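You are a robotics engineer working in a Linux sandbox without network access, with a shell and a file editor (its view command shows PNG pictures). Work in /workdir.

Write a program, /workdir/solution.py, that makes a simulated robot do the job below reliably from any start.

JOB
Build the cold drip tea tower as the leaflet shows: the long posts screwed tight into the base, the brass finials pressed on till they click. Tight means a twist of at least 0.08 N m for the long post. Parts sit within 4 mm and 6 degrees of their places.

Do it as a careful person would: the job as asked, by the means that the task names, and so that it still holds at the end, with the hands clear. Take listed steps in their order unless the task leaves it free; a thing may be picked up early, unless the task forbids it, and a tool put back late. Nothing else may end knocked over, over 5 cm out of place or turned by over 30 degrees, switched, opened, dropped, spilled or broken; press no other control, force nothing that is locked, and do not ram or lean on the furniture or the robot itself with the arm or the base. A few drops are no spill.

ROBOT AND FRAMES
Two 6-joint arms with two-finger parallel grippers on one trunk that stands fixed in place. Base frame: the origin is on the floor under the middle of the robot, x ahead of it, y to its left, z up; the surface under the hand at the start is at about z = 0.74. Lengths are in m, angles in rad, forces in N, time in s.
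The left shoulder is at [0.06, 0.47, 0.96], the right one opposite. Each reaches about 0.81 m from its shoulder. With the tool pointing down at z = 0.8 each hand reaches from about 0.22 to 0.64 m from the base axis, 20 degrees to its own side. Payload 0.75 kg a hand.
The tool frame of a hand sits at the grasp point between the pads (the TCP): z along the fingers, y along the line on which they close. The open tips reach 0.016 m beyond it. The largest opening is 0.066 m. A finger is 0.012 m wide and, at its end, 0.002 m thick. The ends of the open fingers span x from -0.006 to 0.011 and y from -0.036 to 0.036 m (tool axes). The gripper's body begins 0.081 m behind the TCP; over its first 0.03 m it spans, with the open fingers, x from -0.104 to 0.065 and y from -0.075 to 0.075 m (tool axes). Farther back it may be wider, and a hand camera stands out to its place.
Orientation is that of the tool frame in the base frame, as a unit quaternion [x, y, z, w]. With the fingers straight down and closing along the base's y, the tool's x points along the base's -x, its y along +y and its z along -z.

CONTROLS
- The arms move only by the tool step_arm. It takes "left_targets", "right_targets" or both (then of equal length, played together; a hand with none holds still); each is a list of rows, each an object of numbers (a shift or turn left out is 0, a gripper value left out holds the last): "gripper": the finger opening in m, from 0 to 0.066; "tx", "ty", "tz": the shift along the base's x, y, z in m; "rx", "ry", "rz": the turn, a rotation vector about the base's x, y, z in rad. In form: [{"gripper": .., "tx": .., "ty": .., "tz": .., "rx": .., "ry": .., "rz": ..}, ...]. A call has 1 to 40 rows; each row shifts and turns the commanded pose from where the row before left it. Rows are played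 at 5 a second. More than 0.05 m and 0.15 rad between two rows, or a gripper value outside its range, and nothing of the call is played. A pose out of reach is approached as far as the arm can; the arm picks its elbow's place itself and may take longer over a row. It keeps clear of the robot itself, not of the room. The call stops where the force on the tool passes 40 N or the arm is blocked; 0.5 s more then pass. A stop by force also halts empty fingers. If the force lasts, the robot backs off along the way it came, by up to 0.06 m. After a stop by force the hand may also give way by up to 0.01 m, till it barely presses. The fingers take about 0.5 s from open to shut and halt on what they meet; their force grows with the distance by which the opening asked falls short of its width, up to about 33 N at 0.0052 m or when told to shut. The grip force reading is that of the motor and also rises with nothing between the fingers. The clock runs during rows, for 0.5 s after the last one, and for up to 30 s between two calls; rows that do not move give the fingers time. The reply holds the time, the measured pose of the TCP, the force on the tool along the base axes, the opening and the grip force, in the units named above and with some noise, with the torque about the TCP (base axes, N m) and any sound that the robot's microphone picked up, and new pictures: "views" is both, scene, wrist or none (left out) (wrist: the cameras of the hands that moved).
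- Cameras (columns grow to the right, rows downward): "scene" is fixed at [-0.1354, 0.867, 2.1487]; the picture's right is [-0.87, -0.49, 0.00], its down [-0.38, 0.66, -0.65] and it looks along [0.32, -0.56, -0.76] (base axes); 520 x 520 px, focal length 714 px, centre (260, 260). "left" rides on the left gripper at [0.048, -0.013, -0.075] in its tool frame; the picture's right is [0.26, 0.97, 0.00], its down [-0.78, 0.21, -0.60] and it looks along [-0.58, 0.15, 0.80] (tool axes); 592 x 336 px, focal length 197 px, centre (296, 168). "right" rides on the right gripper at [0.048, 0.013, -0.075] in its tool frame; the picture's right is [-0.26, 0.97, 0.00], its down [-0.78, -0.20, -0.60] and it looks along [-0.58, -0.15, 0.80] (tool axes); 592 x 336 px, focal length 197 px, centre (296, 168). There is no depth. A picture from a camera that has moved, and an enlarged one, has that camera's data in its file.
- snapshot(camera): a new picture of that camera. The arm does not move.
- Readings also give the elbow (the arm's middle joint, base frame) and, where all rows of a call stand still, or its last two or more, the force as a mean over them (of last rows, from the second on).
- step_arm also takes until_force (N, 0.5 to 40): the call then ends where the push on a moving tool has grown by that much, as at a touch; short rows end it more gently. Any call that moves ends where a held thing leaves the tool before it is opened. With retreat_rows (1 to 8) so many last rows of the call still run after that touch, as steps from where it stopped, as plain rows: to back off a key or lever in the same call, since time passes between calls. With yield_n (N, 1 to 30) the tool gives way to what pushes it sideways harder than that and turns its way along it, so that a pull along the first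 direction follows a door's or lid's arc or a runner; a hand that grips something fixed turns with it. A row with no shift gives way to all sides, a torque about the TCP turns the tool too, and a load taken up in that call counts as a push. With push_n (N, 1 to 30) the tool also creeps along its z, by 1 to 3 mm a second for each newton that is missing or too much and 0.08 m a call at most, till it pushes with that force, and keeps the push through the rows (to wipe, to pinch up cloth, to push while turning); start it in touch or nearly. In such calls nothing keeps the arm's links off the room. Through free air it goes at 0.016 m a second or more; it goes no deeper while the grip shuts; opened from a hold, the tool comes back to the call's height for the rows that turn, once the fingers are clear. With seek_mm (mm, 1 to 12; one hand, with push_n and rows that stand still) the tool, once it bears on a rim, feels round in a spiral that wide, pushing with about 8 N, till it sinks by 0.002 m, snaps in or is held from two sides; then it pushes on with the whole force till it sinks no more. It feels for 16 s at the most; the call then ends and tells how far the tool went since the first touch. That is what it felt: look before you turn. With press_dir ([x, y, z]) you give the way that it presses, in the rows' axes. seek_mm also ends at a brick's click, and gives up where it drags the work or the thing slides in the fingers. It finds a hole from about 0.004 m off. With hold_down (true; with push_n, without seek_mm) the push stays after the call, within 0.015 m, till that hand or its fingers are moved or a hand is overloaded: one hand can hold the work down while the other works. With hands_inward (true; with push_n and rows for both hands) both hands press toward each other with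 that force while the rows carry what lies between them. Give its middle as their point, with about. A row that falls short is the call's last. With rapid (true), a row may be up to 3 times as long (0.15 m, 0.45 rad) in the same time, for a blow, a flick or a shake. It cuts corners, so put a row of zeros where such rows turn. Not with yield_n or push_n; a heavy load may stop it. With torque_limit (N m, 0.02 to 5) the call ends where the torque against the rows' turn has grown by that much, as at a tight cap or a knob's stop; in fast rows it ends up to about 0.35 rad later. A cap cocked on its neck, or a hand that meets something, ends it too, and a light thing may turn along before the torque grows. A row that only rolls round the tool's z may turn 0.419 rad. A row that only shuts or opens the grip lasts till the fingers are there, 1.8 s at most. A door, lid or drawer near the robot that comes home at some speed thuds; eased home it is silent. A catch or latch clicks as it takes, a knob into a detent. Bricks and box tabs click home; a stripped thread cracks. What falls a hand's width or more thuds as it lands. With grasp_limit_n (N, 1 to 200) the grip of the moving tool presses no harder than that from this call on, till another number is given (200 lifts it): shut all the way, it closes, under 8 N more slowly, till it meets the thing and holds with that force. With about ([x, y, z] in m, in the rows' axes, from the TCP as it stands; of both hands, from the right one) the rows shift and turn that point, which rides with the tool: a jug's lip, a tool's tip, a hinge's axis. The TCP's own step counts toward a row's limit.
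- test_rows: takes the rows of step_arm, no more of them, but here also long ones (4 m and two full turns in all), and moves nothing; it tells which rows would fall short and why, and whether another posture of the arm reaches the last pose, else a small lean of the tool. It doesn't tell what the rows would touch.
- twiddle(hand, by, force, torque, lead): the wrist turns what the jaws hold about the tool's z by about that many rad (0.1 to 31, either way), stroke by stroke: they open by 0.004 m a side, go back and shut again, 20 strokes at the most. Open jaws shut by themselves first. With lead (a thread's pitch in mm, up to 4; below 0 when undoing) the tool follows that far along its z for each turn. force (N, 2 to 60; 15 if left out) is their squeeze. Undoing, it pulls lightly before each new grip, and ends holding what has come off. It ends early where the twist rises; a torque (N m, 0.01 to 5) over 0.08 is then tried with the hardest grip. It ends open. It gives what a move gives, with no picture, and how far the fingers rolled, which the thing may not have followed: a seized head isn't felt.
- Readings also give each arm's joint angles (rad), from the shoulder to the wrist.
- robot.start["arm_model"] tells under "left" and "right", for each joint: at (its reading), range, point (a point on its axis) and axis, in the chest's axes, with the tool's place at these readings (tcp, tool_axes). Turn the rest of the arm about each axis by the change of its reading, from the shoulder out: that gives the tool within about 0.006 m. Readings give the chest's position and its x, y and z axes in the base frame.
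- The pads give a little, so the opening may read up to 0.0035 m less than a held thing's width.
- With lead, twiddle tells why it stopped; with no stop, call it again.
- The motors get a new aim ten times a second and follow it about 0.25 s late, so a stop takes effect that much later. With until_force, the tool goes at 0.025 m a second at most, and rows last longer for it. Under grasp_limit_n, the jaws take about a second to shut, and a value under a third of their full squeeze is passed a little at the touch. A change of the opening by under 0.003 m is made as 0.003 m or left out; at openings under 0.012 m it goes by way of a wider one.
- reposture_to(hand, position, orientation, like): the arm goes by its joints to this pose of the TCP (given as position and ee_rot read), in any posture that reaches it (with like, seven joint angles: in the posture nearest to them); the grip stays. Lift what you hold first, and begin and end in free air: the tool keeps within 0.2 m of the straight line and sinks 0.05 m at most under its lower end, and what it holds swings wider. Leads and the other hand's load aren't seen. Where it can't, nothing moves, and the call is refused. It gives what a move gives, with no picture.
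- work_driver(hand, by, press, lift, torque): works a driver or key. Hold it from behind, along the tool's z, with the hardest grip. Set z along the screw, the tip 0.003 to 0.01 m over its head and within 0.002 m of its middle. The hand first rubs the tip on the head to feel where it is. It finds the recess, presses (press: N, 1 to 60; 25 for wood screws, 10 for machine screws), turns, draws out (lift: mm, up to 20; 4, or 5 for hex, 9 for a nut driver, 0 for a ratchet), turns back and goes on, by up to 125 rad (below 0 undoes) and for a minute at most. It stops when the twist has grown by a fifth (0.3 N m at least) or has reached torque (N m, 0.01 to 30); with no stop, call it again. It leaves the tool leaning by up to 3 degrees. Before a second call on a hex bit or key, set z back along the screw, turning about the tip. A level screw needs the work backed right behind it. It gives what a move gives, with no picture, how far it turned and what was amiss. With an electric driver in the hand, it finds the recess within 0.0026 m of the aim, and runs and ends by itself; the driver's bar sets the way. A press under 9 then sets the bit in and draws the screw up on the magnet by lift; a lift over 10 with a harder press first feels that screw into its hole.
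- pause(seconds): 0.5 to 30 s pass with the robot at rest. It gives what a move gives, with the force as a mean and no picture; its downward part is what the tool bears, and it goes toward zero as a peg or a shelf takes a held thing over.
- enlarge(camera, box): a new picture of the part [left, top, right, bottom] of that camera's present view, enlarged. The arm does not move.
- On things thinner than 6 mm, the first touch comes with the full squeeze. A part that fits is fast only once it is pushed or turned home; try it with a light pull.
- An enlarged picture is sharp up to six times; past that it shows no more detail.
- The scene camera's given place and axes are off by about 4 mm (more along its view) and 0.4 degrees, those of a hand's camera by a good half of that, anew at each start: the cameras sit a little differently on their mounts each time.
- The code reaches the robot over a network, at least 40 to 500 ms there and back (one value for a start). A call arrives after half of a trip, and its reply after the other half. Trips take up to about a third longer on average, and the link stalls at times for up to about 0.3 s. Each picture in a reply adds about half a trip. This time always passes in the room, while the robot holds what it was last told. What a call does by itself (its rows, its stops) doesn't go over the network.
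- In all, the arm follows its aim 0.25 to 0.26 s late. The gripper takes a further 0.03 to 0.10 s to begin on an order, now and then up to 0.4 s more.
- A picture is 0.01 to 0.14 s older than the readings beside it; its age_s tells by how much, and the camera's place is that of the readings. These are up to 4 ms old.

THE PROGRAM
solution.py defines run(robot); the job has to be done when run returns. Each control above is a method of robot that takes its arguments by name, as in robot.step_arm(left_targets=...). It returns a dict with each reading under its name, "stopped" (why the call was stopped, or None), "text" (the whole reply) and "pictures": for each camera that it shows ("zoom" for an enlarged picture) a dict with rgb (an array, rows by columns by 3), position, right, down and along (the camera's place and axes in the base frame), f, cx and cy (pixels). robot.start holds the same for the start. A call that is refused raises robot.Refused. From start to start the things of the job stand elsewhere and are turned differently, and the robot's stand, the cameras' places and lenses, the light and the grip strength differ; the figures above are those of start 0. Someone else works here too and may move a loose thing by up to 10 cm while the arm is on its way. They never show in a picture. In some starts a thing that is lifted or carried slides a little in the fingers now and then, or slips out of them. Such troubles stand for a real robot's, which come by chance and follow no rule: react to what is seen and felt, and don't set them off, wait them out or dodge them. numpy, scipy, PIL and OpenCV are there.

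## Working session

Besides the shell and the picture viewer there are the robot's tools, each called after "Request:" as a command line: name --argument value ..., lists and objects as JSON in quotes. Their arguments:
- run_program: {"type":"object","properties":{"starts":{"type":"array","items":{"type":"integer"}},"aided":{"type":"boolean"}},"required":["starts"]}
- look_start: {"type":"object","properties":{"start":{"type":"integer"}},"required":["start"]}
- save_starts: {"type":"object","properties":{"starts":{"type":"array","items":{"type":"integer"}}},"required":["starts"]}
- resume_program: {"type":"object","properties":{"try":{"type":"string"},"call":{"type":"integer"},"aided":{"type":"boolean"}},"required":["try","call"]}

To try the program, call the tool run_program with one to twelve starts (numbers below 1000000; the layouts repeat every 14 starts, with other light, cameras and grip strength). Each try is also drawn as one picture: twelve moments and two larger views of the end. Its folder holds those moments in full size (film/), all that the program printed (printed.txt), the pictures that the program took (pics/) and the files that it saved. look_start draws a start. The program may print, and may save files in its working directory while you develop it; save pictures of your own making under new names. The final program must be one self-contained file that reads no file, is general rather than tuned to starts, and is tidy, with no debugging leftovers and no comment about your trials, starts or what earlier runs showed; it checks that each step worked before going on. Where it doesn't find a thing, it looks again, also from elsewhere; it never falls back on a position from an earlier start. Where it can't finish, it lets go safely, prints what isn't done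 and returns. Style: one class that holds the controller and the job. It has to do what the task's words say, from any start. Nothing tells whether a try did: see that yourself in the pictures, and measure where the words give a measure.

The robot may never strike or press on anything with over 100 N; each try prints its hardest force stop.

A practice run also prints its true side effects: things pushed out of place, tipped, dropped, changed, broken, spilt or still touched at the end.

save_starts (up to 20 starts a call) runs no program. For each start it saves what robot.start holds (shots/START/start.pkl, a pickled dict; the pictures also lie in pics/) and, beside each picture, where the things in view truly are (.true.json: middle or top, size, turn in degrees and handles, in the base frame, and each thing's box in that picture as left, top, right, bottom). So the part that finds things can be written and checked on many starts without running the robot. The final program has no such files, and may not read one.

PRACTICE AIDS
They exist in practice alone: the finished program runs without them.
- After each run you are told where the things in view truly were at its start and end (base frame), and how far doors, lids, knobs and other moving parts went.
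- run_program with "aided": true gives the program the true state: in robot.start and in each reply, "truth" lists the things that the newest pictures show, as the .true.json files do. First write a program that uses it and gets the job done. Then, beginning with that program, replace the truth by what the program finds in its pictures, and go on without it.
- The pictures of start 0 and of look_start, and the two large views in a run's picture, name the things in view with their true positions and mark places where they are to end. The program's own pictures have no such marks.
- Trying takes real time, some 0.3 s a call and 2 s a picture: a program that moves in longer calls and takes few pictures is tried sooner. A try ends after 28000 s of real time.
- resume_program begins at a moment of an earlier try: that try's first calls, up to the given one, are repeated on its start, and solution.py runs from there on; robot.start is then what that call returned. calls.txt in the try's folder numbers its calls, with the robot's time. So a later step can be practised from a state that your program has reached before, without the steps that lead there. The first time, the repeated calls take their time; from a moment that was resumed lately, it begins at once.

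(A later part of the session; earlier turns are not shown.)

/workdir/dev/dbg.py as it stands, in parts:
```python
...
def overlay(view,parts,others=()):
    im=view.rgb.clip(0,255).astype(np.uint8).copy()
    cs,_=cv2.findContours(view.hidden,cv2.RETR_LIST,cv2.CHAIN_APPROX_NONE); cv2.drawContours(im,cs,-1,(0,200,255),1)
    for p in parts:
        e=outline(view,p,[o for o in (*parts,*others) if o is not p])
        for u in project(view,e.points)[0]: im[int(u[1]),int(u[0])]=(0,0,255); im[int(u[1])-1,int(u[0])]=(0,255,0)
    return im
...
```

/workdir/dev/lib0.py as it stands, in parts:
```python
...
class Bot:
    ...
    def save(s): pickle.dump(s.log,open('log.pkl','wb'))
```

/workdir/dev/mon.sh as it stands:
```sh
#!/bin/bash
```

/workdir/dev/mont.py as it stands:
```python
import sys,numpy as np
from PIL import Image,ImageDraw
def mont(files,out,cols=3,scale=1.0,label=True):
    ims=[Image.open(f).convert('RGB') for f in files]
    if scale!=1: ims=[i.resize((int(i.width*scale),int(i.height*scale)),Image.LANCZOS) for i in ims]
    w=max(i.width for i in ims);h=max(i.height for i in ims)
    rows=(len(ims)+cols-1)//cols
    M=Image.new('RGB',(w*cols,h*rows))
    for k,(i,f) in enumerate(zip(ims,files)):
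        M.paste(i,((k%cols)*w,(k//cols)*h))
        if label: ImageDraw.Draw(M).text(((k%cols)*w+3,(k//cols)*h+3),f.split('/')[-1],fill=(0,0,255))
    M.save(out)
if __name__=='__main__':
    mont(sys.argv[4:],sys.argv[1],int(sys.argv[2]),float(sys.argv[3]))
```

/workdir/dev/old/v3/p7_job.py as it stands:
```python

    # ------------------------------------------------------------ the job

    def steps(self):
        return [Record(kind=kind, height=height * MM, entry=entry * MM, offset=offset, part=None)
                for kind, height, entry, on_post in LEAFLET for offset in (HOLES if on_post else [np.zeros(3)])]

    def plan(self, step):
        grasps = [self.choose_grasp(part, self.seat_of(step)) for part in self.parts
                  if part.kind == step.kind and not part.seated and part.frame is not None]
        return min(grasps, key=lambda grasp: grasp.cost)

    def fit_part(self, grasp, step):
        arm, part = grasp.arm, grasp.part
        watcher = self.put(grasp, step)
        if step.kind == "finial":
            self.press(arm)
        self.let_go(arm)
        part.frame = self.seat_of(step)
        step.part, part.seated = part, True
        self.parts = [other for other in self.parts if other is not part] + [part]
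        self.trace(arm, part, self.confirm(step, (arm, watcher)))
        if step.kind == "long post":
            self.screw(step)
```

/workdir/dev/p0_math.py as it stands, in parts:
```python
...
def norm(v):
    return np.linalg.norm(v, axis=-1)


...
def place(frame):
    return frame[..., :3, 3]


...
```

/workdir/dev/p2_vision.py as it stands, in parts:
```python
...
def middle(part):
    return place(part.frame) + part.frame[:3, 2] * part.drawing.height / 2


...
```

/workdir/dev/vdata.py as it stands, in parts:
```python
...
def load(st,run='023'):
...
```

```bash
cd /workdir/dev; cat p6_carry.py p7_job.py
```

```text
    # ------------------------------------------------------------ taking

    def locate(self, views, part, reach):
        """Finds a resting part anew within reach of where it was. Tells whether it is there."""
        before, step, others = part.frame, reach / 8, self.around(part)
        frames = shifted(before, lattice(step, reach, reach, 0))
        part.frame = frames[support_at(views, part, frames, step, others).argmax()]
        tilt = .03 if lean(before) > .05 else .003
        fit(views, [part], [slide([part], pose(landmark(part)), .003, .05, .001, tilt)], others, slack=1.5 * step)
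        self.trace(self.right, part, twist_between(before, part.frame))
        if trust(part) < .35:
            part.frame = before
            return False
        return True

    def close_up(self, camera, part):
        size = part.drawing
        return self.shoot(camera, middle(part), max(size.height / 2, size.radius) + .02)

    def seize(self, grasp):
        """Comes at the part along the fingers, looking at it twice, and grips it."""
        arm, part, how = grasp.arm, grasp.part, HANDLING[grasp.part.kind]
        self.travel(arm, inverse(arm, backed(part.frame @ grasp.tool, APPROACH)))
        self.grip(arm, how.opening)
        for reach, back in ((.008, .028), (.004, .013)):
            if not self.locate([self.close_up(self.camera_of(arm), part)], part, reach) and back > .02:
                part.lost = not part.seated
                raise Setback(f"the {part.kind} is not where it was")
            goal = backed(part.frame @ grasp.tool, back)
            if back > .02:
                self.glide(arm, goal)
            self.settle(arm, place(goal), .002)
        self.settle(arm, place(part.frame @ grasp.tool), .001, tries=3)
        self.trace(arm, part, twist_between(arm.frame, part.frame @ grasp.tool))
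        self.grip(arm, 0, grasp_limit_n=how.squeeze)
        if abs(arm.width - how.width) > .007:
            part.lost = not part.seated
            raise Setback(f"the {part.kind} is not between the fingers")
        arm.held, arm.hold, arm.grasp = part, np.linalg.inv(arm.frame) @ part.frame, grasp

    def take(self, grasp):
        arm, part = grasp.arm, grasp.part
        self.seize(grasp)
        if part.kind == "shelf" and place(part.frame)[2] < self.board[2] + .03:
            self.fixtures.append(new_part("stand", pose(self.surface(place(part.frame)))))
        self.nudge(arm, place(arm.frame), LIFT * UP, step=.007)

    def let_go(self, arm):
        """Opens the fingers and draws them back along themselves."""
        part, arm.held = arm.held, None
        self.grip(arm, HANDLING[part.kind].opening)
        self.nudge(arm, place(arm.frame), -APPROACH * arm.frame[:3, 2], step=.008)

    # ------------------------------------------------------------ putting

    def tower(self):
        return [part for part in self.parts if part.seated]

    def seat_of(self, step, above=0.0):
        """The frame where the step's part belongs, as the tower now stands."""
        base = self.base.frame
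        frame = pose(place(base) * [1, 1, 0] + (self.board[2] + step.height + above) * UP, about(2, yaw(base)))
        frame = shifted(frame, frame[:3, :3] @ step.offset)
        below = [earlier.part for earlier in self.steps if earlier.height < step.height and earlier.part]
        pins = np.array([top(part) for part in below if part.kind.endswith("post")][-3:])
        rings = [earlier.part for earlier in self.steps if earlier.kind in ("shelf", "globe") and earlier.part and earlier is not step]
        if step.kind in ("short post", "finial") and len(pins) == 3:
            frame[:2, 3] = pins[norm(pins - place(frame)).argmin(), :2]
        elif step.kind == "shelf" and len(pins) == 3:
            centre = pins[:, :2].mean(0)
            spokes = (pins[:, :2] - centre) @ [1, 1j] * np.exp(-1j * yaw(base))
            frame = pose(np.r_[centre, frame[2, 3]], about(2, yaw(base) + np.angle((spokes ** 3).sum()) / 3))
        elif step.kind in ("glass", "globe", "lid") and rings:
            frame[:2, 3] = top(rings[-1])[:2]
        return frame

    def observe(self, cameras, centre, half, motions, subjects, search=None):
        """Measures the subjects and the tower against each other in new pictures of these cameras."""
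        views = [self.shoot(camera, centre, half + .02 * (k == 0)) for k, camera in enumerate(cameras)]
        near = [part for part in self.tower() if gap_to(part, centre[None], 0.0)[0] < half + .03 and not any(part is s for s in subjects)]
        if search:
            search(views)
        motions = motions + [wobble(camera, .0015, .005) for camera in cameras[1:]]
        motions += [wobble(part, .00015, .0015) for part in near if part.kind not in ("base", "long post")]
        before = [(thing, thing.frame) for thing in cameras + subjects + self.tower()]
        for again in (False, True):
            fit(views, subjects + near, motions + [slide(self.tower(), self.base.frame, .001, .01, tilt=0)], self.parts, slack=.004)
            if again or sum(part.seen * (part.match - .6) for part in near) > -10:
                break
            for thing, frame in before:
                thing.frame = frame
            self.retrace(views, near)
        return views

    def retrace(self, views, parts):
        """Searches where the tower, to which these parts belong, has slid to."""
        for step, half in ((.004, .024), (.0015, .0045)):
            trials = lattice(step, half, half, .75 * half)
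            moves = pose(place(self.base.frame) + trials * [1, 1, 0], about(2, trials[:, 2] / .066)) @ pose(-place(self.base.frame))
            support = sum(support_at(views, part, moves @ part.frame, step, self.parts) * (part.seen + 1) ** .5 for part in parts)
            for part in self.tower():
                part.frame = moves[(support - 5 * norm(trials)).argmax()] @ part.frame

    def observe_held(self, arm, centre, half, watcher, search=False):
        """Measures where the held part is, against the tower and in the hand."""
        part, cameras = arm.held, [self.camera_of(hand) for hand in (arm, watcher) if hand]
        own, before = cameras[0], cameras[0].frame
        motions = [motion([own, part], arm.frame, *[.0012] * 3, *[.003] * 3), wobble(own, .0001, .0005),
                   motion([part], arm.frame, *IN_HAND)]
        self.observe(cameras, centre, half, motions, [part], search and (lambda views: self.search_in_hand(arm, views)))
        arm.hold = np.linalg.inv(own.frame @ np.linalg.inv(before) @ arm.frame) @ part.frame

    def search_in_hand(self, arm, views):
        """Searches how far the part has slid and swung between the fingers."""
        part, across = arm.held, arm.frame[:3, 1]
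        trials = lattice(.002, .018, .008, .012)
        along = part.frame[:3, 2]
        shifts = np.outer(trials[:, 0], along) + np.outer(trials[:, 1], np.cross(along, across))
        frames = pose(place(arm.frame) + shifts, turn(np.outer(trials[:, 2] / .05, across))) @ shifted(part.frame, -place(arm.frame))
        part.frame = frames[(support_at(views, part, frames, .002, self.around(part)) - 3 * norm(trials)).argmax()]

    def miss(self, part, seat):
        """The twist that takes the part to the seat; only a shelf's turn about its axis matters."""
        twist = np.r_[place(seat) - place(part.frame), np.cross(part.frame[:3, 2], seat[:3, 2])]
        if part.kind == "shelf":
            twist[5] = wrap(3 * (yaw(seat) - yaw(part.frame))) / 3
        return twist

    def steer(self, arm, twist):
        """Moves the held part by this twist. The big joints jerk when they reverse, so on a short way down
        the wrist alone corrects sideways, as long as that leaves the part nearly square."""
        part = arm.frame @ arm.hold
        slopes = jacobian(arm, arm.joints + misreading(arm, arm.joints), place(part) - arm.errors[6:9])
        modes = np.c_[np.linalg.solve(slopes, np.eye(6)[2]), np.eye(6)[:, 3:]]
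        weights = np.array([1, 1, 1, .015, .015, .06 if arm.held.kind == "shelf" else .01])
        move = modes @ np.linalg.lstsq(weights[:, None] * (slopes @ modes), weights * twist, rcond=None)[0]
        rest = twist - slopes @ move
        if -.015 < twist[2] < 0 and norm(rest[:2]) < .0005 and askew(arm.held, rest) < SQUARE:
            self.follow(arm, np.linspace(arm.joints, arm.joints + move, 3)[1:])
        else:
            self.glide(arm, nudged(part, twist) @ np.linalg.inv(arm.hold), step=.007)

    def push(self, arm, force, frame=None):
        """Bears straight down with that force, by leading each soft joint as far as it will give."""
        q = arm.joints if frame is None else inverse(arm, frame)
        give = -force * jacobian(arm, q, place(arm.held.frame if arm.held else arm.frame))[2] / STIFFNESS
        self.send(arm, np.linspace(arm.command, q - arm.sag + give + arm.play * np.tanh(give / arm.play), 4)[1:])

    def bring(self, grasp, step):
        """Carries the part over its seat and posts the other hand to watch. Returns the watcher, if there is one."""
        arm, how, other = grasp.arm, HANDLING[step.kind], self.other(grasp.arm)
        seat = self.seat_of(step)
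        tool = seat @ grasp.spin @ np.linalg.inv(arm.hold)
        if norm((place(tool) - place(arm.frame))[:2]) < .02:
            self.glide(arm, shifted(tool, how.rise * UP))
        else:
            self.travel(arm, inverse(arm, shifted(tool, how.rise * UP)))
        poses = [shifted(tool, step.entry * UP), tool, backed(tool, APPROACH)]
        mouth = place(seat) + (step.entry + .004) * UP
        if step.kind == "shelf":
            points = mouth + HOLES @ seat[:3, :3].T - .01 * UP
        else:
            points = mouth + np.outer([0, .5, .9], UP) * min(arm.held.drawing.height, .13 if step.kind in GLASSWARE else .05)
        across = np.arctan2(tool[1, 1], tool[0, 1])
        return other if self.look_from(other, points, .22, .4, across, inverse(arm, np.array(poses))) else None

    def focus(self, step, above):
        """The centre and half size of what to look at when the part is that high above its seat."""
        size = DRAWINGS[step.kind]
        half = max(size.radius + .01, min(size.height * .7, .06 if size.opaque else .09), .03)
        return place(self.seat_of(step, above + min(size.height / 2, half - .02))), half

    def aim(self, arm, step, watcher):
        """Lowers the held part look by look till it hovers squarely just over its seat. Returns its miss of the mouth."""
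        part, unseen = arm.held, 0
        for looks in range(14):
            above = place(part.frame)[2] - place(self.seat_of(step))[2]
            centre, half = self.focus(step, above)
            self.observe_held(arm, centre, half + .015 * (looks == 0), watcher, search=looks == 0 or part.match < .5)
            miss = self.miss(part, self.seat_of(step, step.entry))
            self.trace(arm, part, miss)
            if trust(part) < .35:
                unseen += 1
                if unseen == 3:
                    break
                continue
            gap, leeway = -miss[2], 1 + looks / 10
            if gap < .007 and norm(miss[:2]) < .001 * leeway and askew(part, miss) < SQUARE * leeway:
                return miss
            miss[2] += .018 if gap > .025 else max(gap - .006, .0045) if gap > .007 else .002 if gap > .004 else .013
            self.steer(arm, miss)
        raise Setback(f"the {part.kind} can't be aimed at its place")

    def sink(self, arm, step, miss):
        """Lowers the aimed part into its seat. Returns how far it stays above it."""
        floor = place(arm.frame @ arm.hold)[2] + miss[2] - step.entry

        def left():
            self.trace(arm, arm.held, np.array([place(arm.held.frame)[2] - floor]))
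            return place(arm.held.frame)[2] - floor

        self.steer(arm, miss - min(step.entry + .002, .006) * np.eye(6)[2])
        if left() > step.entry - .0025:
            self.push(arm, 3)
        if left() < step.entry - .002:
            if left() > .001:
                self.nudge(arm, place(arm.held.frame), -(left() + .002) * UP, step=.003, learn=False)
            for force in (3, 7):
                if left() > .0015 and step.kind != "finial":
                    self.push(arm, force)
        return left()

    def put(self, arm, step):
        """Sets the held part into its seat. Returns the hand that watched, if one did."""
        watcher = self.bring(arm.grasp, step)
        for _ in range(4):
            left = self.sink(arm, step, self.aim(arm, step, watcher))
            if left < (step.entry - .002 if step.kind == "finial" else .002):
                return watcher
            self.nudge(arm, place(arm.frame), (step.entry + .014 - left) * UP)
        raise Setback(f"the {step.kind} does not go in")

    def confirm(self, step, hands):
        """Measures where the released part has come to rest. Returns its miss, or None if it is not there."""
        part, cameras = step.part, [self.camera_of(hand) for hand in hands if hand]
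        motions = [wobble(cameras[0], .0012, .003), motion([part], pose(middle(part)), .001, .001, .002, .02, .02, .02)]
        self.observe(cameras, *self.focus(step, 0), motions, [part])
        miss = self.miss(part, self.seat_of(step))
        self.trace(hands[0], part, miss)
        return miss if trust(part) > .3 else None

    def set_down(self, arm, goal):
        """Sets the held part down at that frame."""
        part = arm.held
        self.travel(arm, inverse(arm, shifted(goal, LIFT * UP) @ np.linalg.inv(arm.hold)))
        self.observe_held(arm, middle(part), part.drawing.height / 2 + .02, None, search=True)
        self.steer(arm, self.miss(part, shifted(goal, .012 * UP)))
        self.nudge(arm, place(part.frame), (place(goal)[2] - place(part.frame)[2] - .002) * UP, step=.003, learn=False)
        self.let_go(arm)
        part.frame = pose(np.r_[place(part.frame)[:2], place(goal)[2]], goal[:3, :3])

    # ------------------------------------------------------------ pressing and screwing

    def press(self, arm):
        """Pushes the held finial straight down, harder and harder, till it clicks. Tells whether it did."""
        start, drift, clicks = arm.frame, np.zeros(3), self.clicks
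        for force in (5, 10, 15, 20, 24, 28, 32):
            drift += .7 * (place(arm.frame) - place(start)) * [1, 1, 0]
            self.push(arm, force, shifted(start, (place(arm.frame) - place(start)) * UP - drift))
            self.trace(arm, arm.held, np.r_[force / 1e3, twist_between(start, arm.frame)])
            if self.clicks > clicks:
                break
        self.push(arm, 0, shifted(start, (place(arm.frame) - place(start)) * UP))
        return self.clicks > clicks

    def hold_base(self, arm, tool):
        """Bears on the base with shut fingers, so that it can't slide."""
        self.travel(arm, inverse(arm, backed(tool, APPROACH)))
        self.glide(arm, shifted(tool, .01 * UP), opening=0, grasp_limit_n=12)
        self.nudge(arm, place(arm.frame), place(tool) - place(arm.frame) - .002 * UP, learn=False)
        self.push(arm, 12)

    def release_base(self, arm):
        self.push(arm, 0)
        self.glide(arm, shifted(backed(arm.frame, APPROACH), .005 * UP))
        self.grip(arm, HANDLING["long post"].opening)

    def thread_left(self, arm, step):
        """Measures where the post stands and how far it has still to go in."""
        part, cameras = step.part, [self.camera_of(hand) for hand in (arm, self.other(arm))]
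        motions = [wobble(cameras[0], .0002, .001), motion([part], part.frame, .0001, .0001, .001, .003, .003, 0)]
        self.observe(cameras, place(part.frame) + .02 * UP, .05, motions, [part])
        if trust(part) < .35:
            raise Setback("the post is not to be seen")
        return place(part.frame)[2] - place(self.base.frame)[2] - step.height + THREAD.length

    def swept(self, way, start, end):
        """The tool frames of a turn about the post between two angles."""
        angles = np.linspace(start, end, int(abs(end - start) / .135) + 2)
        return pose(place(way.part.frame), about(2, angles)) @ way.tool

    def stroke(self, way):
        """Turns the post clockwise with a grip so light that it slips before the thread can suffer.

        Returns the angle at which the hand has stopped.
        """
        arm, path = way.arm, self.swept(way, way.sweep, 0)
        self.settle(arm, place(path[0]), .0015, tries=1)
        with suppress(Setback):
            self.follow(arm, inverse(arm, path), learn=False, opening=0, grasp_limit_n=12, torque_limit=.06)
        return way.sweep / 2 + wrap(turn_of(arm.frame[:3, :3] @ way.tool[:3, :3].T)[2] - way.sweep / 2)

    def screw(self, step):
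        """Turns the standing post in, stroke by stroke, till it is down and has been turned well beyond that."""
        part, opening = step.part, HANDLING[step.kind].opening
        way = self.choose_turning(part)
        arm, at, turned, down_at = way.arm, way.entry, 0, np.inf
        self.hold_base(self.other(arm), way.bearing)
        self.travel(arm, inverse(arm, backed(self.swept(way, at, at)[0], APPROACH)), may_displace=False)
        self.thread_left(arm, step)
        self.glide(arm, self.swept(way, at, at)[0], opening=opening)
        for _ in range(40):
            path = inverse(arm, self.swept(way, at, way.sweep))
            self.follow(arm, path, opening=opening, wait=2)
            self.resync(arm, path[-1])
            left = self.thread_left(arm, step)
            self.trace(arm, part, np.r_[turned / 1e3, left, twist_between(self.home, self.base.frame)[[0, 1, 5]]])
            if left < .0004:
                down_at = min(down_at, turned)
            at = self.stroke(way)
            turned += way.sweep - at
            step.done = turned > down_at + 3.5 or turned > down_at and at > .4
            if step.done or turned > 40:
                break
        self.follow(arm, inverse(arm, self.swept(way, at, way.entry)), opening=opening, wait=2)
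        self.nudge(arm, place(arm.frame), -APPROACH * arm.frame[:3, 2], step=.008)
        self.release_base(self.other(arm))
        if not step.done:
            raise Setback("the post does not screw in")
        part.frame = shifted(self.seat_of(step), -THREAD.length * UP)

    # ------------------------------------------------------------ the job

    def loose(self):
        return [part for part in self.parts if not part.seated and not part.lost]

    def plan(self, step):
        """The next grasp: one that saves a part from being shut in, or else one that serves the step."""
        for part in self.loose():
            if part.kind not in (step.kind, "long post", "shelf") and norm(place(part.frame) - part.safe_at) > .01:
                grasp = self.choose_rescue(part)
                if grasp:
                    return grasp
                part.safe_at = place(part.frame)
        alike = [other for other in self.steps if other.height == step.height and other.part is None]
        grasps = [[self.choose_grasp(part, other) for part in self.loose() if part.kind == step.kind] for other in alike]
        if not grasps[0]:
            raise Setback(f"no {step.kind} is to be found")
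        costs = np.minimum([[grasp.cost for grasp in row] for row in grasps], [[1000]] + [[100]] * (len(alike) - 1))
        rows, columns = linear_sum_assignment(costs)
        grasp = grasps[0][columns[0] if rows[0] == 0 else costs[0].argmin()]
        if not np.isfinite(grasp.cost):
            raise Setback(f"no way is found to bring the {step.kind} to its place")
        return grasp

    def fit_part(self, arm, step):
        """Puts the held part in its place, lets go of it and checks that it stays there."""
        part = arm.held
        watcher = self.put(arm, step)
        step.done = self.press(arm) if step.kind == "finial" else step.kind != "long post"
        self.let_go(arm)
        part.frame = self.seat_of(step)
        step.part, part.seated = part, True
        miss = self.confirm(step, (arm, watcher))
        if miss is None or norm(miss[:2]) > .003 or abs(miss[2]) > (step.entry if step.kind == "finial" else .003) or norm(miss[3:5]) > .08:
            step.part, step.done, part.seated, part.lost = None, False, False, miss is None
            raise Setback(f"the {step.kind} does not sit in its place")

    def press_again(self, step):
        site = self.site(step.part, step.part.frame, 0)
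        grasp = self.leg(step.part, site, site)
        self.seize(grasp)
        step.done = self.press(grasp.arm)
        self.let_go(grasp.arm)
        miss = self.confirm(step, [grasp.arm])
        step.done |= miss is not None and miss[2] > -.001

    def advance(self, step):
        """Does the next thing that the step needs."""
        arm = next((arm for arm in self.arms if arm.held), None)
        if step.part is not None:
            (self.screw if step.kind == "long post" else self.press_again)(step)
        elif arm is None:
            self.check_scene()
            self.take(self.plan(step))
        elif arm.grasp.final:
            self.fit_part(arm, step)
        else:
            self.set_down(arm, arm.grasp.goal @ arm.grasp.spin)

    def recover(self):
        """Brings both hands into free air after a setback, and notes what has slipped out of them."""
        for arm in self.arms:
            part = arm.held
            if part and arm.width < HANDLING[part.kind].width - .008:
                arm.held, part.lost = None, not part.seated
            with suppress(Setback):
                self.resync(arm, arm.joints)
                if arm.held and arm.held.seated:
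                    self.let_go(arm)
                elif arm.held:
                    self.nudge(arm, place(arm.frame), .03 * UP, step=.007)
                elif self.clearance(arm, arm.joints[None])[0] < .02:
                    self.grip(arm, min(arm.width + .016, OPEN))
                    self.nudge(arm, place(arm.frame), -APPROACH * arm.frame[:3, 2], step=.008)

    def carry_out(self, step):
        """Works at the step till it is done, or till setbacks or detours have become too many."""
        setbacks = 0
        for _ in range(40):
            try:
                self.advance(step)
            except Setback as trouble:
                print(f"Setback: {trouble}.")
                setbacks += 1
                self.recover()
            if step.done or setbacks > 6:
                break
        return step.done

    def withdraw(self):
        """Sets down what a hand still holds and takes both hands away from the work."""
        for arm in self.arms:
            with suppress(Setback):
                if arm.held:
                    self.put_aside(arm)
                self.park(arm)

    def put_aside(self, arm):
        """Sets the held part down where it was taken from."""
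        self.set_down(arm, arm.grasp.origin)

    def build(self):
        try:
            self.prepare()
        except Setback as trouble:
            print(f"The tower is not begun: {trouble}.")
            return
        for step in self.steps:
            if not self.carry_out(step):
                break
        self.withdraw()
        missing = [step.kind for step in self.steps if not step.done]
        print(f"Not done: {', '.join(missing)}." if missing else "The tower is built.")
```

```bash
cd /workdir/dev; cat p8_survey.py dbg.py e15.py mkp.sh offline.py ed.py
```

```text
    # ------------------------------------------------------------ finding things

    def overview(self):
        """The scene camera's picture at twice its size."""
        width, height = self.optics["scene"].size // 2
        tiles = [[self.call("enlarge", camera="scene", box=[int(x), int(y), int(x + width), int(y + height)])["pictures"]["zoom"]
                  for x in (0, width)] for y in (0, height)]
        view = make_view({**tiles[0][0], "rgb": np.vstack([np.hstack([tile["rgb"] for tile in row]) for row in tiles])}, self.scene)
        self.mask_robot(view)
        return view

    def around(self, part):
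        return [other for other in self.parts + self.fixtures if other is not part and other.frame is not None]

    def surface(self, points):
        """The points brought down onto the board or, beside it, onto the table."""
        beside = (np.abs(points - self.board)[..., :2] > BOARD[:2]).any(-1)
        return points * [1, 1, 0] + (self.board[2] - BOARD[2] * beside)[..., None] * UP

    def refine(self, views, part, tilt):
        """Fits a roughly placed part, which may tilt that far, to the views. Tells how well they bear it out."""
        views, others = best_views(views, part, 5), self.around(part)
        pivot, rise = pose(landmark(part)), .006 if len(views) > 1 else .0001
        if part.kind in ("base", "shelf"):
            fit(views, [part], [slide([part], pivot, .003, 0, rise)], others, slack=.004)
            frames = swung(part.frame, place(part.frame), np.arange(-1.05, 1.05, .05))
            part.frame = frames[support_at(views, part, frames, .002, others).argmax()]
        for slack in (.006, .003) if tilt else (.004,):
            fit(views, [part], [slide([part], pivot, .003, .03 + tilt, rise, tilt)], others, slack)
        return trust(part)

    def settle_on(self, views, part, frames):
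        """Refines the part from each of these frames and keeps the best, rather upright than tilted. Returns its merit."""
        trials = [(frame, 0) for frame in frames if not lean(frame)] + [(frame, .1) for frame in frames if len(views) > 1]
        results = []
        for part.frame, tilt in trials:
            merit = self.refine(views, part, tilt) - .8 * tilt
            clashes = any(overlap(part, other) for other in self.parts if not other.lost and other is not part)
            results.append((merit - clashes, part.frame))
        merit, part.frame = max(results, key=lambda result: result[0])
        return merit

    def tumble(self, views, part):
        """The frames, of all directions near the part's place, that the views bear out best."""
        views, others, size = best_views(views, part, 4), self.around(part), part.drawing
        centre, trials = landmark(part), []
        for tilt in np.linspace(0, np.pi, 11):
            for azimuth in np.linspace(0, 2 * np.pi, int(18 * np.sin(tilt)) + 1, endpoint=False):
                part.frame = resting(size, self.surface(centre), tilt, azimuth)
                part.frame = shifted(part.frame, (centre - landmark(part)) * [1, 1, 0])
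                frames = shifted(part.frame, lattice(.003, .012, .012, .003))
                support = support_at(views, part, frames, .003, others)
                trials.append((support.max() + (not tilt), frames[support.argmax()]))
        return [frame for _, frame in sorted(trials, key=lambda trial: -trial[0])[:7]]

    def candidates(self, kind, views, half, tilt, count):
        """The likeliest places of such a part, resting with that tilt, that near the board's middle."""
        probe, step = new_part(kind), .004
        size, others = probe.drawing, [other for other in self.around(probe) if not other.lost]
        spots = self.surface(self.board + lattice(step, *half, 0))
        for other in self.parts:
            if not other.lost:
                spots = spots[gap_to(other, spots + size.radius * UP, .5 * min(size.radius, size.height)) > 0]
        trials = [resting(size, spots + (0 if tilt else RAISED.get(kind, 0)) * UP, tilt, azimuth)
                  for azimuth in (np.arange(0, 2 * np.pi, 4 * step / size.height) if tilt else [0])]
        support, found = np.array([scan(views, probe, frames, step, others) for frames in trials]), []
        for _ in range(count):
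            trial, spot = np.unravel_index(support.argmax(), support.shape)
            support[:, norm(spots - spots[spot]) < 1.5 * size.radius] = 0
            found.append(new_part(kind, trials[trial][spot]))
        return found

    def lost(self, kind=None):
        return [part for part in self.parts if part.lost and kind in (None, part.kind)]

    def accept(self, views, probe, frames):
        """Takes the probe's place for a lost part of its kind, if the views bear it out."""
        if self.lost(probe.kind) and self.settle_on(views, probe, frames) > FOUND[probe.kind in GLASSWARE]:
            part = min(self.lost(probe.kind), key=lambda part: 1 if part.frame is None else norm(middle(part) - middle(probe)))
            part.frame, part.lost = probe.frame, False

    def find(self, kind, views, half=FIELD):
        """Searches the views for the lost parts of that kind, as they usually stand."""
        if self.lost(kind):
            probes = self.candidates(kind, views, half, 0, len(self.lost(kind)) + 3)
            for probe in sorted(probes, key=lambda probe: -self.settle_on(views, Record(**vars(probe)), [probe.frame])):
                self.accept(views, probe, [probe.frame])

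    def find_fallen(self, kind, views):
        """Searches the views for lost parts that lie in any way, and takes a close look at what may be one."""
        probes = [probe for tilt in (0, np.pi / 2) for probe in self.candidates(kind, views, FIELD, tilt, 4)]
        merits = [self.settle_on(views, probe, [probe.frame] + self.tumble(views, probe)) for probe in probes]
        seen = []
        for k in np.argsort(merits)[::-1]:
            probe = probes[k]
            if self.lost(kind) and merits[k] > .3 and len(seen) < 3 and all(norm(middle(probe) - spot) > .02 for spot in seen):
                seen.append(middle(probe))
                close = self.inspect(probe)
                self.accept(close, probe, [probe.frame] + self.tumble(close, probe))

    def inspect(self, part):
        """Close views of the part from several sides."""
        arm = min((arm for arm in self.arms if not arm.held), key=lambda arm: norm(arm.shoulder - middle(part)))
        views = [self.close_up(self.scene, part)]
        for elevation, azimuth in ((1.2, None), (.6, 0), (.6, np.pi / 2)):
            if self.look_from(arm, middle(part), .2, elevation, azimuth, [self.other(arm).joints], room=.04):
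                views.append(self.close_up(self.camera_of(arm), part))
        return views

    def search(self, views):
        """Looks over the table from more and more places, till no part is lost."""
        spots = [self.board + [x, y, 0] for x in (-.1, .12) for y in (-.38, -.19, 0, .19, .38)]
        while True:
            for kind in KIT:
                if len(views) > 1:
                    self.find(kind, views)
                if len(spots) in (0, 6) and self.lost(kind):
                    self.find_fallen(kind, views)
            if not self.lost() or not spots:
                break
            spot = spots.pop(int(np.argmin([self.promise(spot, views) for spot in spots])))
            for arm in sorted(self.arms, key=lambda arm: norm(arm.shoulder - spot))[:1 + (abs(spot[1]) < .2)]:
                if not arm.held and self.look_from(arm, spot, .28, 1.15, None, [self.other(arm).joints], room=.05):
                    views.append(self.shoot(self.camera_of(arm)))
        self.leaflet = max([self.leaflet] + [middle(part)[0] + part.drawing.radius - self.board[0]
                                             for part in self.parts if not part.lost])

    def check_scene(self):
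        """Looks whether the loose parts are still in their places, and searches for those that are not."""
        view = self.shoot(self.scene, self.board, BOARD[1] + .03)
        for part in self.parts:
            if not part.seated and not part.lost:
                edges = outline(view, part, hiders(view, part, self.around(part)))
                if len(edges.points) > 30:
                    part.lost = support_at([view], part, shifted(part.frame, lattice(.002, .002, .002, 0)), .002, self.around(part)).max() < .15
        if self.lost():
            for arm in self.arms:
                self.park(arm, ASIDE)
            self.search([self.overview()])

    def promise(self, spot, views):
        """Low for a spot near where a lost part was last, or one that no view shows from near."""
        places = [middle(part) for part in self.lost() if part.frame is not None]
        if places:
            return norm(np.array(places) - spot).min()
        return sum(in_sight(view, spot) / norm(place(view.camera.frame) - spot) ** 2 for view in views)

    # ------------------------------------------------------------ calibrating

    def calibrate(self, views, parts, motions, slack, afresh=False):
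        """Sharpens the arms' error models by fitting the parts' outlines to these views, or makes them afresh."""
        cameras = [view.camera for view in views if view.camera is not self.scene]
        arms = [arm for arm in self.arms if any(camera.arm is arm for camera in cameras)]
        doubts = [ARM_DOUBT if afresh else arm.doubt for arm in arms]
        errors = [[(camera, camera_slopes(arm, camera.joints) @ doubt) for camera in cameras if camera.arm is arm]
                  for arm, doubt in zip(arms, doubts)]
        for camera in cameras:
            camera.frame = camera_frame(camera.arm, camera.joints)
        gone = np.ravel([afresh * arm.errors / np.diag(ARM_DOUBT) for arm in arms])
        motions = errors + motions + [wobble(camera, .0005, .0015) for camera in cameras]
        amounts, covariance = fit(views, parts, motions, self.parts, slack, gone)
        for k, (arm, doubt) in enumerate(zip(arms, doubts)):
            own = slice(k * len(ARM_DOUBT), (k + 1) * len(ARM_DOUBT))
            arm.errors, arm.doubt = arm.errors + doubt @ amounts[own], doubt @ np.linalg.cholesky(covariance[own, own])
        self.take_in(self.now)

    def adjust(self, views, slack):
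        """Fits the arms, the scene camera and all found parts to each other."""
        parts = [part for part in self.parts if not part.lost]
        motions = [wobble(self.scene, .006, .008), slide(parts, self.base.frame, .01, .01, 0, 0)]
        motions += [slide([part], part.frame, .005, .03, .0002 if part is self.base else .002) for part in parts]
        self.calibrate(views, parts, motions, slack, afresh=True)
        self.board = place(self.base.frame) * [1, 1, 0] + self.board * UP

    def sight(self, view):
        """Takes one picture of a hand's camera into its arm's error model, if it shows the found parts."""
        camera, arm, parts = view.camera, view.camera.arm, [part for part in self.parts if not part.lost]
        before = arm.errors, arm.doubt
        guess = camera.frame = camera_frame(arm, camera.joints)
        slopes = camera_slopes(arm, camera.joints) @ arm.doubt
        half = np.clip(2.5 * norm(slopes[3:]).max(), .03, .14)
        swivel([view], parts, half, half / 7)
        spread = slopes @ slopes.T + np.diag(np.repeat([.004, .01], 3)) ** 2
        arm.errors = arm.errors + arm.doubt @ slopes.T @ np.linalg.solve(spread, twist_between(guess, camera.frame))
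        self.calibrate([view], parts, [wobble(camera, .001, .003)], .012)
        seen = sum(part.seen for part in parts)
        if seen > 60 and sum(part.seen * part.match for part in parts) > .5 * seen:
            return True
        arm.errors, arm.doubt = before
        return False

    def tour(self, arm):
        """Takes pictures of the board from high postures that bring out the arm's errors."""
        toward, views = np.arctan2(*(self.board - arm.shoulder)[1::-1]), []
        for reach, height, off, tilt, swing, roll in TOUR:
            azimuth = toward + arm.side * off
            spot = arm.shoulder * [1, 1, 0] + reach * heading(azimuth) + height * UP
            self.move(arm, [inverse(arm, pose(spot, tool_axes(azimuth + swing, tilt, roll)))])
            views.append(self.shoot(self.camera_of(arm)))
        self.move(arm, [PARKED * [arm.side, 1, 1, 1, 1, 1]])
        return views

    def prepare(self):
        """Finds the base, calibrates the arms and the cameras, and finds all parts."""
        for arm in self.arms:
            self.resync(arm, arm.joints)
        for posture in (ASIDE, PARKED, ASIDE):
            for arm in self.arms:
                self.move(arm, np.array([PARKED, posture]) * [arm.side, 1, 1, 1, 1, 1])
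            overview = self.overview()
            self.find("base", [overview], half=(.2, .4))
            if not self.base.lost:
                break
        else:
            raise Setback("the base is not to be seen")
        self.board = place(self.base.frame) * [1, 1, 0] + self.board * UP
        self.find("shelf", [overview])
        self.register([overview] + [view for arm in self.arms for view in self.tour(arm)])

    def register(self, pictures):
        views = pictures[:1]
        for _ in range(2):
            views += [view for view in pictures if not any(view is known for known in views) and self.sight(view)]
            self.adjust(views, .008)
        if min(sum(view.camera.name == name for view in views) for name in HANDS) < 4:
            raise Setback("the hands' cameras do not make out the base")
        for part in self.parts[:3]:
            if not part.lost:
                self.refine(views, part, 0)
        for kind in ("shelf", "short post", "long post"):
            self.find(kind, views)
        self.adjust(views, .004)
        for view in pictures[1:]:
            if not any(view is known for known in views):
                view.camera.frame = camera_frame(view.camera.arm, view.camera.joints)
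        self.home = self.base.frame
        posts = [place(part.frame) for part in self.parts if part.kind == "long post" and not part.lost]
        self.fixtures = [new_part("rack", pose(self.surface(a + t * (b - a))))
                         for a in posts for b in posts if norm(a - b) < .08 for t in (-.25, .25)]
        self.search(pictures)
        cups = [cup for cup in self.candidates("cup", pictures, BOARD[:2], 0, 3) if self.refine(pictures, cup, 0) > .45]
        self.fixtures += cups or [new_part("cup", pose(self.surface(place(part.frame))))
                                  for part in self.parts if part.kind == "globe" and not part.lost]

import pickle, time, traceback
from PIL import Image
np.set_printoptions(precision=1,suppress=True,linewidth=200)
def L(*a):
    with open('log.txt','a') as f: print(*a,file=f)
def overlay(view,parts,others=()):
    im=view.rgb.clip(0,255).astype(np.uint8).copy()
    cs,_=cv2.findContours(view.hidden,cv2.RETR_LIST,cv2.CHAIN_APPROX_NONE); cv2.drawContours(im,cs,-1,(0,200,255),1)
    for p in parts:
        e=outline(view,p,[o for o in (*parts,*others) if o is not p])
        for u in project(view,e.points)[0]: im[int(u[1]),int(u[0])]=(0,0,255); im[int(u[1])-1,int(u[0])]=(0,255,0)
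    return im
def mkpart(kind,p,R=np.eye(3),sure=True):
    x=new_part(kind,pose(p,R)); x.seated=kind=="base"; return x
def kit(B):
    B=np.array([B[0],B[1],.75]); P=[mkpart('base',B)]+[mkpart('shelf',B+o) for o in ([-.095,.205,.012],[.085,.305,.012])]
    for y in (-.15,-.22,-.29): P+=[mkpart('long post',B+[.13,y,.007]),mkpart('short post',B+[.035,y,0])]
    return P
KIND={'tea flask':'flask','leaf glass':'glass','water globe':'globe','globe lid':'lid','brass finial':'finial','ring shelf':'shelf','tower base':'base','long post':'long post','short post':'short post'}
ARM0=pickle.load(open('/workdir/shots/0/start.pkl','rb'))['arm_model']
class Dev(TowerBuilder):
    npic=0
    def __init__(s,robot):
        s.log=[]; super().__init__(robot)
    def call(s,control,**kw):
        r=s.raw=super().call(control,**kw)
        s.log.append((control,kw,{k:v for k,v in r.items() if k!='pictures'},[(a.joints,a.command,a.sag.copy()) for a in s.arms]))
        if 'text' in r:
            extra=[l for l in r['text'].split('\n') if not l.startswith(('t:','left_','right_','chest','left joints','right joints')) and 'has an f' not in l and l.strip() and l.strip()!='taken']
            extra=[l for l in extra if not l.startswith('stops so far')]
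            if extra or r.get('stopped'): L('  [%d %s]'%(s.ncall0+len(s.log),control),r.get('stopped'),extra)
        return r
    def show(s,arm,tag='',goal=None):
        e='' if goal is None else twist_between(goal,arm.frame)*1e3
        print('%d t%.0f'%(len(s.log),s.now['t']),tag,place(arm.frame)*1e3,e,'lag',(arm.joints-arm.command)*1e3,'F',arm.force,'w%.1f'%(arm.width*1e3),s.now[arm.name+'_finger_force'])
    def pic(s,view,parts=None,tag=''):
        s.npic+=1; Image.fromarray(overlay(view,s.parts if parts is None else parts)).save('d%04d_%03d_%s%s.png'%(s.ncall0+len(s.log),s.npic,view.camera.name,tag))
    def shoot(s,*a,**k):
        s.last=super().shoot(*a,**k); return s.last
    def tshow(s,part,tag=''):
        t=s.truth(part.kind,middle(part)); L('   truth',tag,part.kind,t,'est mid',middle(part)*1e3,'z0 %.1f'%(place(part.frame)[2]*1e3),'lean',part.frame[:2,2]*1e3)
    def trace(s,arm,p,m):
        if getattr(s,'lasttrace',None)==(len(s.log),len(m)): return
        s.lasttrace=(len(s.log),len(m))
        L('   %d t%.0f'%(s.ncall0+len(s.log),s.now['t']),p.kind,p.seen,'%.2f'%p.match,m*1e3,'F',arm.force,'w%.1f'%(arm.width*1e3))
    def observe(s,*a,**k):
        s.views=super().observe(*a,**k); s.seenparts=[Record(**vars(p)) for p in s.parts if p.seated or s.carried(p)]; return s.views
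    def pics(s,tag=''):
        for v in s.views: s.pic(v,s.seenparts,tag)
    def dump(s,name='state.pkl'):
        pickle.dump(dict(arms=s.arms,parts=s.parts,scene=s.scene,log=s.log),open(name,'wb'))
    ncall0=0
    def ckpt(s,tag=''):
        n=s.ncall0+len(s.log); d={k:v for k,v in s.__dict__.items() if k not in('robot','raw','log','now','views','last','seenparts')}
        for v in d['optics'].values(): v.rgb=None; v.slopes={}; v.hidden=None
        pickle.dump(d,open('ck_%d.pkl'%n,'wb')); L('CKPT',n,tag,'t',s.now['t'])
    @classmethod
    def resume(cls,robot,path):
        s=cls.__new__(cls); s.__dict__.update(pickle.load(open(path,'rb'))); s.robot=robot; s.log=[]; s.ncall0=int(path.split('_')[-1][:-4]); s.npic=0
        for a in s.arms:
            if not hasattr(a,'sag'): a.sag=SAG.copy()
            a.play=make_arm(a.name,ARM0[a.name],np.array([0,0,.96])).play
        for p in s.parts+getattr(s,'fixtures',[]):
            p.drawing=DRAWINGS[p.kind]
            if not hasattr(p,'safe_at'): p.safe_at=np.zeros(3)
            if not hasattr(p,'seated'): p.seated=p.kind=='base'
        s.take_in(robot.start if 'left_position' in robot.start else s.call('pause',seconds=.5)); return s
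    def truth(s,kind,near=None,cam='scene'):
        T=[t for t in s.call('snapshot',camera=cam).get('truth',[]) if KIND.get(t['name'])==kind]
        if near is not None: T=sorted(T,key=lambda t:norm(np.array(t['centre'])-near))[:1]
        return [(t['centre'],t['yaw'],t['tilt'],t['foot_top_z']) for t in T]
    def true_parts(s,things):
        for t in things:
            k=KIND.get(t['name'])
            if k in ('flask','glass','globe','lid','finial'):
                c=np.array(t['centre']); p=np.array([c[0],c[1],t['foot_top_z'][0]])
                if not any(o.kind==k and norm(place(o.frame)-p)<.02 for o in s.parts): s.parts.append(mkpart(k,p,sure=False))
    def get(s,kind,i=0): return [p for p in s.parts if p.kind==kind][i]
    def devworld(s,B):
        s.base=s.parts[0]; s.home=pose([*B,.75]); s.B=np.array([*B,.768]); s.board=np.array([*B,.75]); s.leaflet=.225; s.chance=np.random.default_rng(0)
        s.fixtures=[mkpart('rack',s.board+[.13,y,0]) for y in np.linspace(-.13,-.31,7)]+[mkpart('cup',s.board+[-.085,-.35,0])]
    def plan(s,step):
        t=time.process_time(); g=super().plan(step); T=g.part.frame@g.tool; T2=g.goal@g.spin@g.tool
        L('== plan',step.kind,':',g.part.kind,place(g.part.frame)*1e3,g.arm.name,'cost %.1f tilt %.2f>%.2f'%(g.cost,np.arccos(-T[2,2]),np.arccos(-T2[2,2])),'cpu %.1f'%(time.process_time()-t),'t%.0f'%s.now['t'],'final' if g.final else place(g.goal)*1e3)
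        return g
    def advance(s,step):
        try: super().advance(step)
        except Setback as e:
            L('!! SETBACK',s.ncall0+len(s.log),'t%.0f'%s.now['t'],step.kind,e); s.nset=getattr(s,'nset',0)+1
            s.pic(s.last,[p for p in s.parts if p.frame is not None],'set')
            if hasattr(s,'views') and s.views[-1] is s.last: s.pics('set')
            if s.nset>MAXSET: raise RuntimeError('too many setbacks')
            raise
    def retrace(s,views,parts):
        f=s.base.frame; super().retrace(views,parts); L('   retrace',[(p.kind,p.seen,round(p.match,2)) for p in parts],twist_between(f,s.base.frame)[[0,1,5]]*1e3)
    def padinfo(s,arm,part):
        M=np.linalg.inv(arm.frame)@part.frame; a=M[:3,2]; p=place(M); n=unit(np.cross(a,[0,1,0])); n*=np.sign(n[2]); 
        return 'off %.1f y %.1f tilt %.2f w %.1f ff %.1f'%((p-[.0035,0,0])@n*1e3,(p-a*(p@a))[1]*1e3,np.arccos(-arm.frame[2,2]),arm.width*1e3,s.now[arm.name+'_finger_force'])
    def stroke(s,way):
        at=super().stroke(way); o=s.other(way.arm); L('      stroke %.2f left %.2f'%(way.sweep,at),s.padinfo(way.arm,way.part),'Tz',s.now[way.arm.name+'_torque'][2],'F',way.arm.force,'holder',o.force); return at
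    def aim(s,arm,step,watcher):
        m=super().aim(arm,step,watcher); s.pics('aim'+step.kind.replace(' ','')); return m
    def confirm(s,step,hands):
        m=super().confirm(step,hands); s.pics('conf'+step.kind.replace(' ','')); return m
    def carry_out(s,step):
        if step.done: return True
        ok=super().carry_out(step)
        if ok: s.tshow(step.part); s.tshow(s.base)
        s.ckpt('%s %s cpu %.0f wall %.0f'%(step.kind,ok,time.process_time(),time.time()-T0)); return ok and not (STOP and STOP(s,step))
    def prepare(s):
        if s.ncall0: return
        super().prepare()
        for p in s.parts+s.fixtures:
            if p.frame is None: L('  lost',p.kind)
            elif p.kind!='rack': L('  ',p.kind,middle(p)*1e3,'lean %.0f'%np.degrees(lean(p.frame)),p.seen,'%.2f'%p.match)
        s.ckpt('prepared cpu %.0f wall %.0f'%(time.process_time(),time.time()-T0))
T0=time.time(); MAXSET=5; STOP=None
def go(b):
    try: b.build()
    except Exception:
        L(traceback.format_exc()[-1500:]); print(traceback.format_exc()[-150:]); b.ckpt('fail')
    pickle.dump([(c,k,{a:v for a,v in r.items() if a not in('truth','arm_model')},j) for c,k,r,j in b.log],open('calls.pkl','wb'))
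def run(robot): go(Dev(robot))
#!/bin/bash
cd /workdir/dev; cat p0_math.py p1_shapes.py p2_vision.py p3_ctl.py $(ls p[4-8]_*.py 2>/dev/null) dbg.py "$@" > ../solution.py; python3 -c "import ast;ast.parse(open('../solution.py').read())"
import subprocess,pickle,json,os
if not os.environ.get('NOBUILD'): subprocess.run('cd /workdir/dev; cat p0_math.py p1_shapes.py p2_vision.py p3_ctl.py p[4-8]_*.py dbg.py > /tmp/build_%d.py'%os.getpid(),shell=True,check=True)
exec(compile(open('/tmp/build_%d.py'%os.getpid()).read(),'/tmp/build_%d.py'%os.getpid(),'exec'))
BASES={0:(.435,-.09),10:(.435,-.09),4:(.485,-.09),2:(.485,.01),3:(.485,.01)}; BASES.update({k:(.435,.01) for k in (1,6,11,13)}); BASES.update({k:(.485,.06) for k in (5,7,8,9,12)})
def world(k):
    st=pickle.load(open(f'/workdir/shots/{k}/start.pkl','rb')); b=Dev(Record(start=st)); b.parts=kit(BASES[k]); b.devworld(BASES[k])
    T=pickle.load(open('/workdir/dev/truths.pkl','rb'))[k]; b.true_parts(T)
    for t in T:
        if t['tilt']>2 and t['name'] in KIND:
            p=min(b.parts,key=lambda p:norm(place(p.frame)[:2]-t['centre'][:2])); az={9:-22,11:180,12:-90,13:0}[k]
            R=about(2,np.radians(az))@about(1,np.radians(t['tilt'])); p.frame=pose(np.array(t['centre'])-R[:,2]*p.drawing.height/2,R)
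    b.leaflet=max([b.leaflet]+[middle(p)[0]+p.drawing.radius-b.board[0] for p in b.parts])
    for a in b.arms: a.joints=PARKED*[a.side,1,1,1,1,1]
    return b
def sub(path,a,b,cnt=1):
    s=open(path).read(); assert a in s,(path,a); open(path,'w').write(s.replace(a,b,cnt))
def cut(path,a,b,new):
    s=open(path).read(); i=s.index(a); j=s.index(b,i) if b else len(s); open(path,'w').write(s[:i]+new+s[j:])
```

```bash
cd /workdir; cat dev/e17.py; ls runs/026_start10 | head -50; cat runs/026_start10/log.txt | tail -30; cat /tmp/mon.txt | tail -30; ls /tmp/ps_*; free -m
```

```text
def run(robot):
    b=Dev(robot); b.prepare(); out=[]
    for kind,els in (('globe',(.08,.08,.3,.3,.6,1.0)),('flask',(.1,.4,.7)),('lid',(.15,.4))):
        p=b.get(kind); arm=min(b.arms,key=lambda a:norm(a.shoulder-middle(p)))
        for k,el in enumerate(els):
            if b.look_from(arm,middle(p),.17,el,(0,1.57)[k%2],[b.other(arm).joints],room=.03):
                v=b.close_up(b.camera_of(arm),p); v.tag=kind; v.rgb=v.rgb.astype(np.float16); out.append(v)
        b.park(arm)
    T=b.call('snapshot',camera='scene')['truth']
    pickle.dump((b.parts,b.fixtures,out,T),open('G.pkl','wb'))
G.pkl
calls.txt
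ck_64.pkl
film
film.png
log.txt
pics
printed.txt
solution.py
   base [436.6 -87.3 761.2] lean 0 3941 1.00
   shelf [340.5 117.  766.6] lean 0 1567 0.88
   shelf [519.8 218.  766.5] lean 0 1369 0.88
   short post [ 472.6 -237.   802.6] lean 0 1370 0.91
   short post [ 473.1 -307.1  802.6] lean 0 1056 0.91
   short post [ 473.4 -377.1  802.7] lean 0 973 0.87
   long post [ 568.7 -376.6  835.9] lean 0 1387 0.95
   long post [ 568.2 -306.4  836. ] lean 0 1528 0.90
   long post [ 567.7 -236.4  835.8] lean 0 1550 0.88
   glass [ 537.8 -487.5  786.8] lean 0 0 0.00
   globe [ 350.3 -349.6  813.3] lean 0 0 0.00
   flask [ 331.8 -233.5  798.3] lean 0 0 0.00
   lid [ 279.2 -156.2  765. ] lean 0 0 0.00
   finial [383.5 266.2 762.4] lean 0 0 0.00
   finial [463.5  88.7 762.3] lean 0 0 0.00
   finial [505.7  91.8 761.9] lean 0 0 0.00
   cup [ 350.3 -349.6  768.5] lean 0 0 0.00
CKPT 64 prepared cpu 24 wall 95 t 137.3
15:59:01 372 0.00 22 13
15:59:46 558 0.30 113 113 113 22 16 14 14 14
16:00:31 1326 0.14 401 352 352 22 16 15 15 15
16:01:16 2730 1.28 955 923 647 22 16 15 15 15
16:02:01 2214 0.74 710 648 618 22 16 15 15 15
16:02:46 362 0.44 22 15 14
16:03:31 349 0.20 22 13
/tmp/ps_00.txt
/tmp/ps_01.txt
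/tmp/ps_02.txt
/tmp/ps_03.txt
/tmp/ps_59.txt
               total        used        free      shared  buff/cache   available
Mem:            3984         324        3540          13         344        3659
Swap:              0           0           0
```

```bash
cat /tmp/ps_01.txt | cut -c1-200 | head -20; cat /workdir/dev/mon.sh; cd /workdir; cat > dev/t_globe.py <<'E'
exec(open('/workdir/dev/offline.py').read())
import sys,__main__
k=sys.argv[1]
P,F,V,T=pickle.load(open(f'/workdir/runs/026_start{k}/G.pkl','rb'))
for t in T:
    if t['name'] in('water globe','tea flask','globe lid'): print(t)
for i,v in enumerate(V):
    v.rgb=v.rgb.astype(np.float32); p=[p for p in P if p.kind==v.tag][0]; d=place(v.camera.frame)-middle(p)
    print(i,v.tag,v.rgb.shape,'f %.0f dist %.3f el %.2f'%(v.f,norm(d),np.arcsin(d[2]/norm(d))))
    Image.fromarray(overlay(v,[p])).save('/tmp/g%s_%02d.png'%(k,i))
E
python3 dev/t_globe.py 10; python3 dev/mont.py /tmp/m.png 3 1 /tmp/g10_*.png
```

```text
  RSS   PID  PPID COMMAND
16428     1     0 /process_api --firecracker-init --addr 0.0.0.0:2024 --max-ws-buffer-size 32768 --block-local-connections --log-vsock-port 5002 --control-vsock-port 5001 --listen-vsock-port 2024 --tc
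 4208  2743     1 /bin/bash ./mon.sh
 3964  2828  2743 ps -eo rss,pid,ppid,args --sort=-rss
 3652   444   443 bash /dev/fd/3
 3352  2829  2743 cut -c1-200
 3312  2831  2830 date +%M
 3276  2789  2788 timeout 28000 python3 -u -m robot_link
 3256  2785  2784 timeout 28000 python3 -u -m robot_link
 3228  2780  2779 timeout 28000 python3 -u -m robot_link
#!/bin/bash
{'name': 'tea flask', 'centre': [0.33, -0.24, 0.795], 'size': [0.08, 0.08, 0.09], 'yaw': -90.0, 'tilt': 0, 'foot_top_z': [0.75, 0.84]}
{'name': 'water globe', 'centre': [0.347, -0.352, 0.813], 'size': [0.092, 0.09, 0.126], 'yaw': 107.0, 'tilt': 0, 'foot_top_z': [0.75, 0.876]}
{'name': 'globe lid', 'centre': [0.277, -0.158, 0.765], 'size': [0.052, 0.052, 0.031], 'yaw': -95.0, 'tilt': 0, 'foot_top_z': [0.75, 0.781]}
0 globe (336, 592, 3) f 347 dist 0.187 el 0.65
1 globe (336, 592, 3) f 368 dist 0.192 el 0.38
2 globe (336, 592, 3) f 368 dist 0.192 el 0.38
3 globe (336, 592, 3) f 368 dist 0.192 el 0.38
4 globe (336, 592, 3) f 356 dist 0.193 el 1.02
5 globe (336, 592, 3) f 396 dist 0.204 el 1.02
6 flask (336, 592, 3) f 424 dist 0.180 el 0.94
7 flask (336, 592, 3) f 426 dist 0.178 el 0.98
8 flask (336, 592, 3) f 402 dist 0.176 el 0.87
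9 lid (336, 592, 3) f 583 dist 0.173 el 1.15
10 lid (336, 592, 3) f 559 dist 0.180 el 0.81
```

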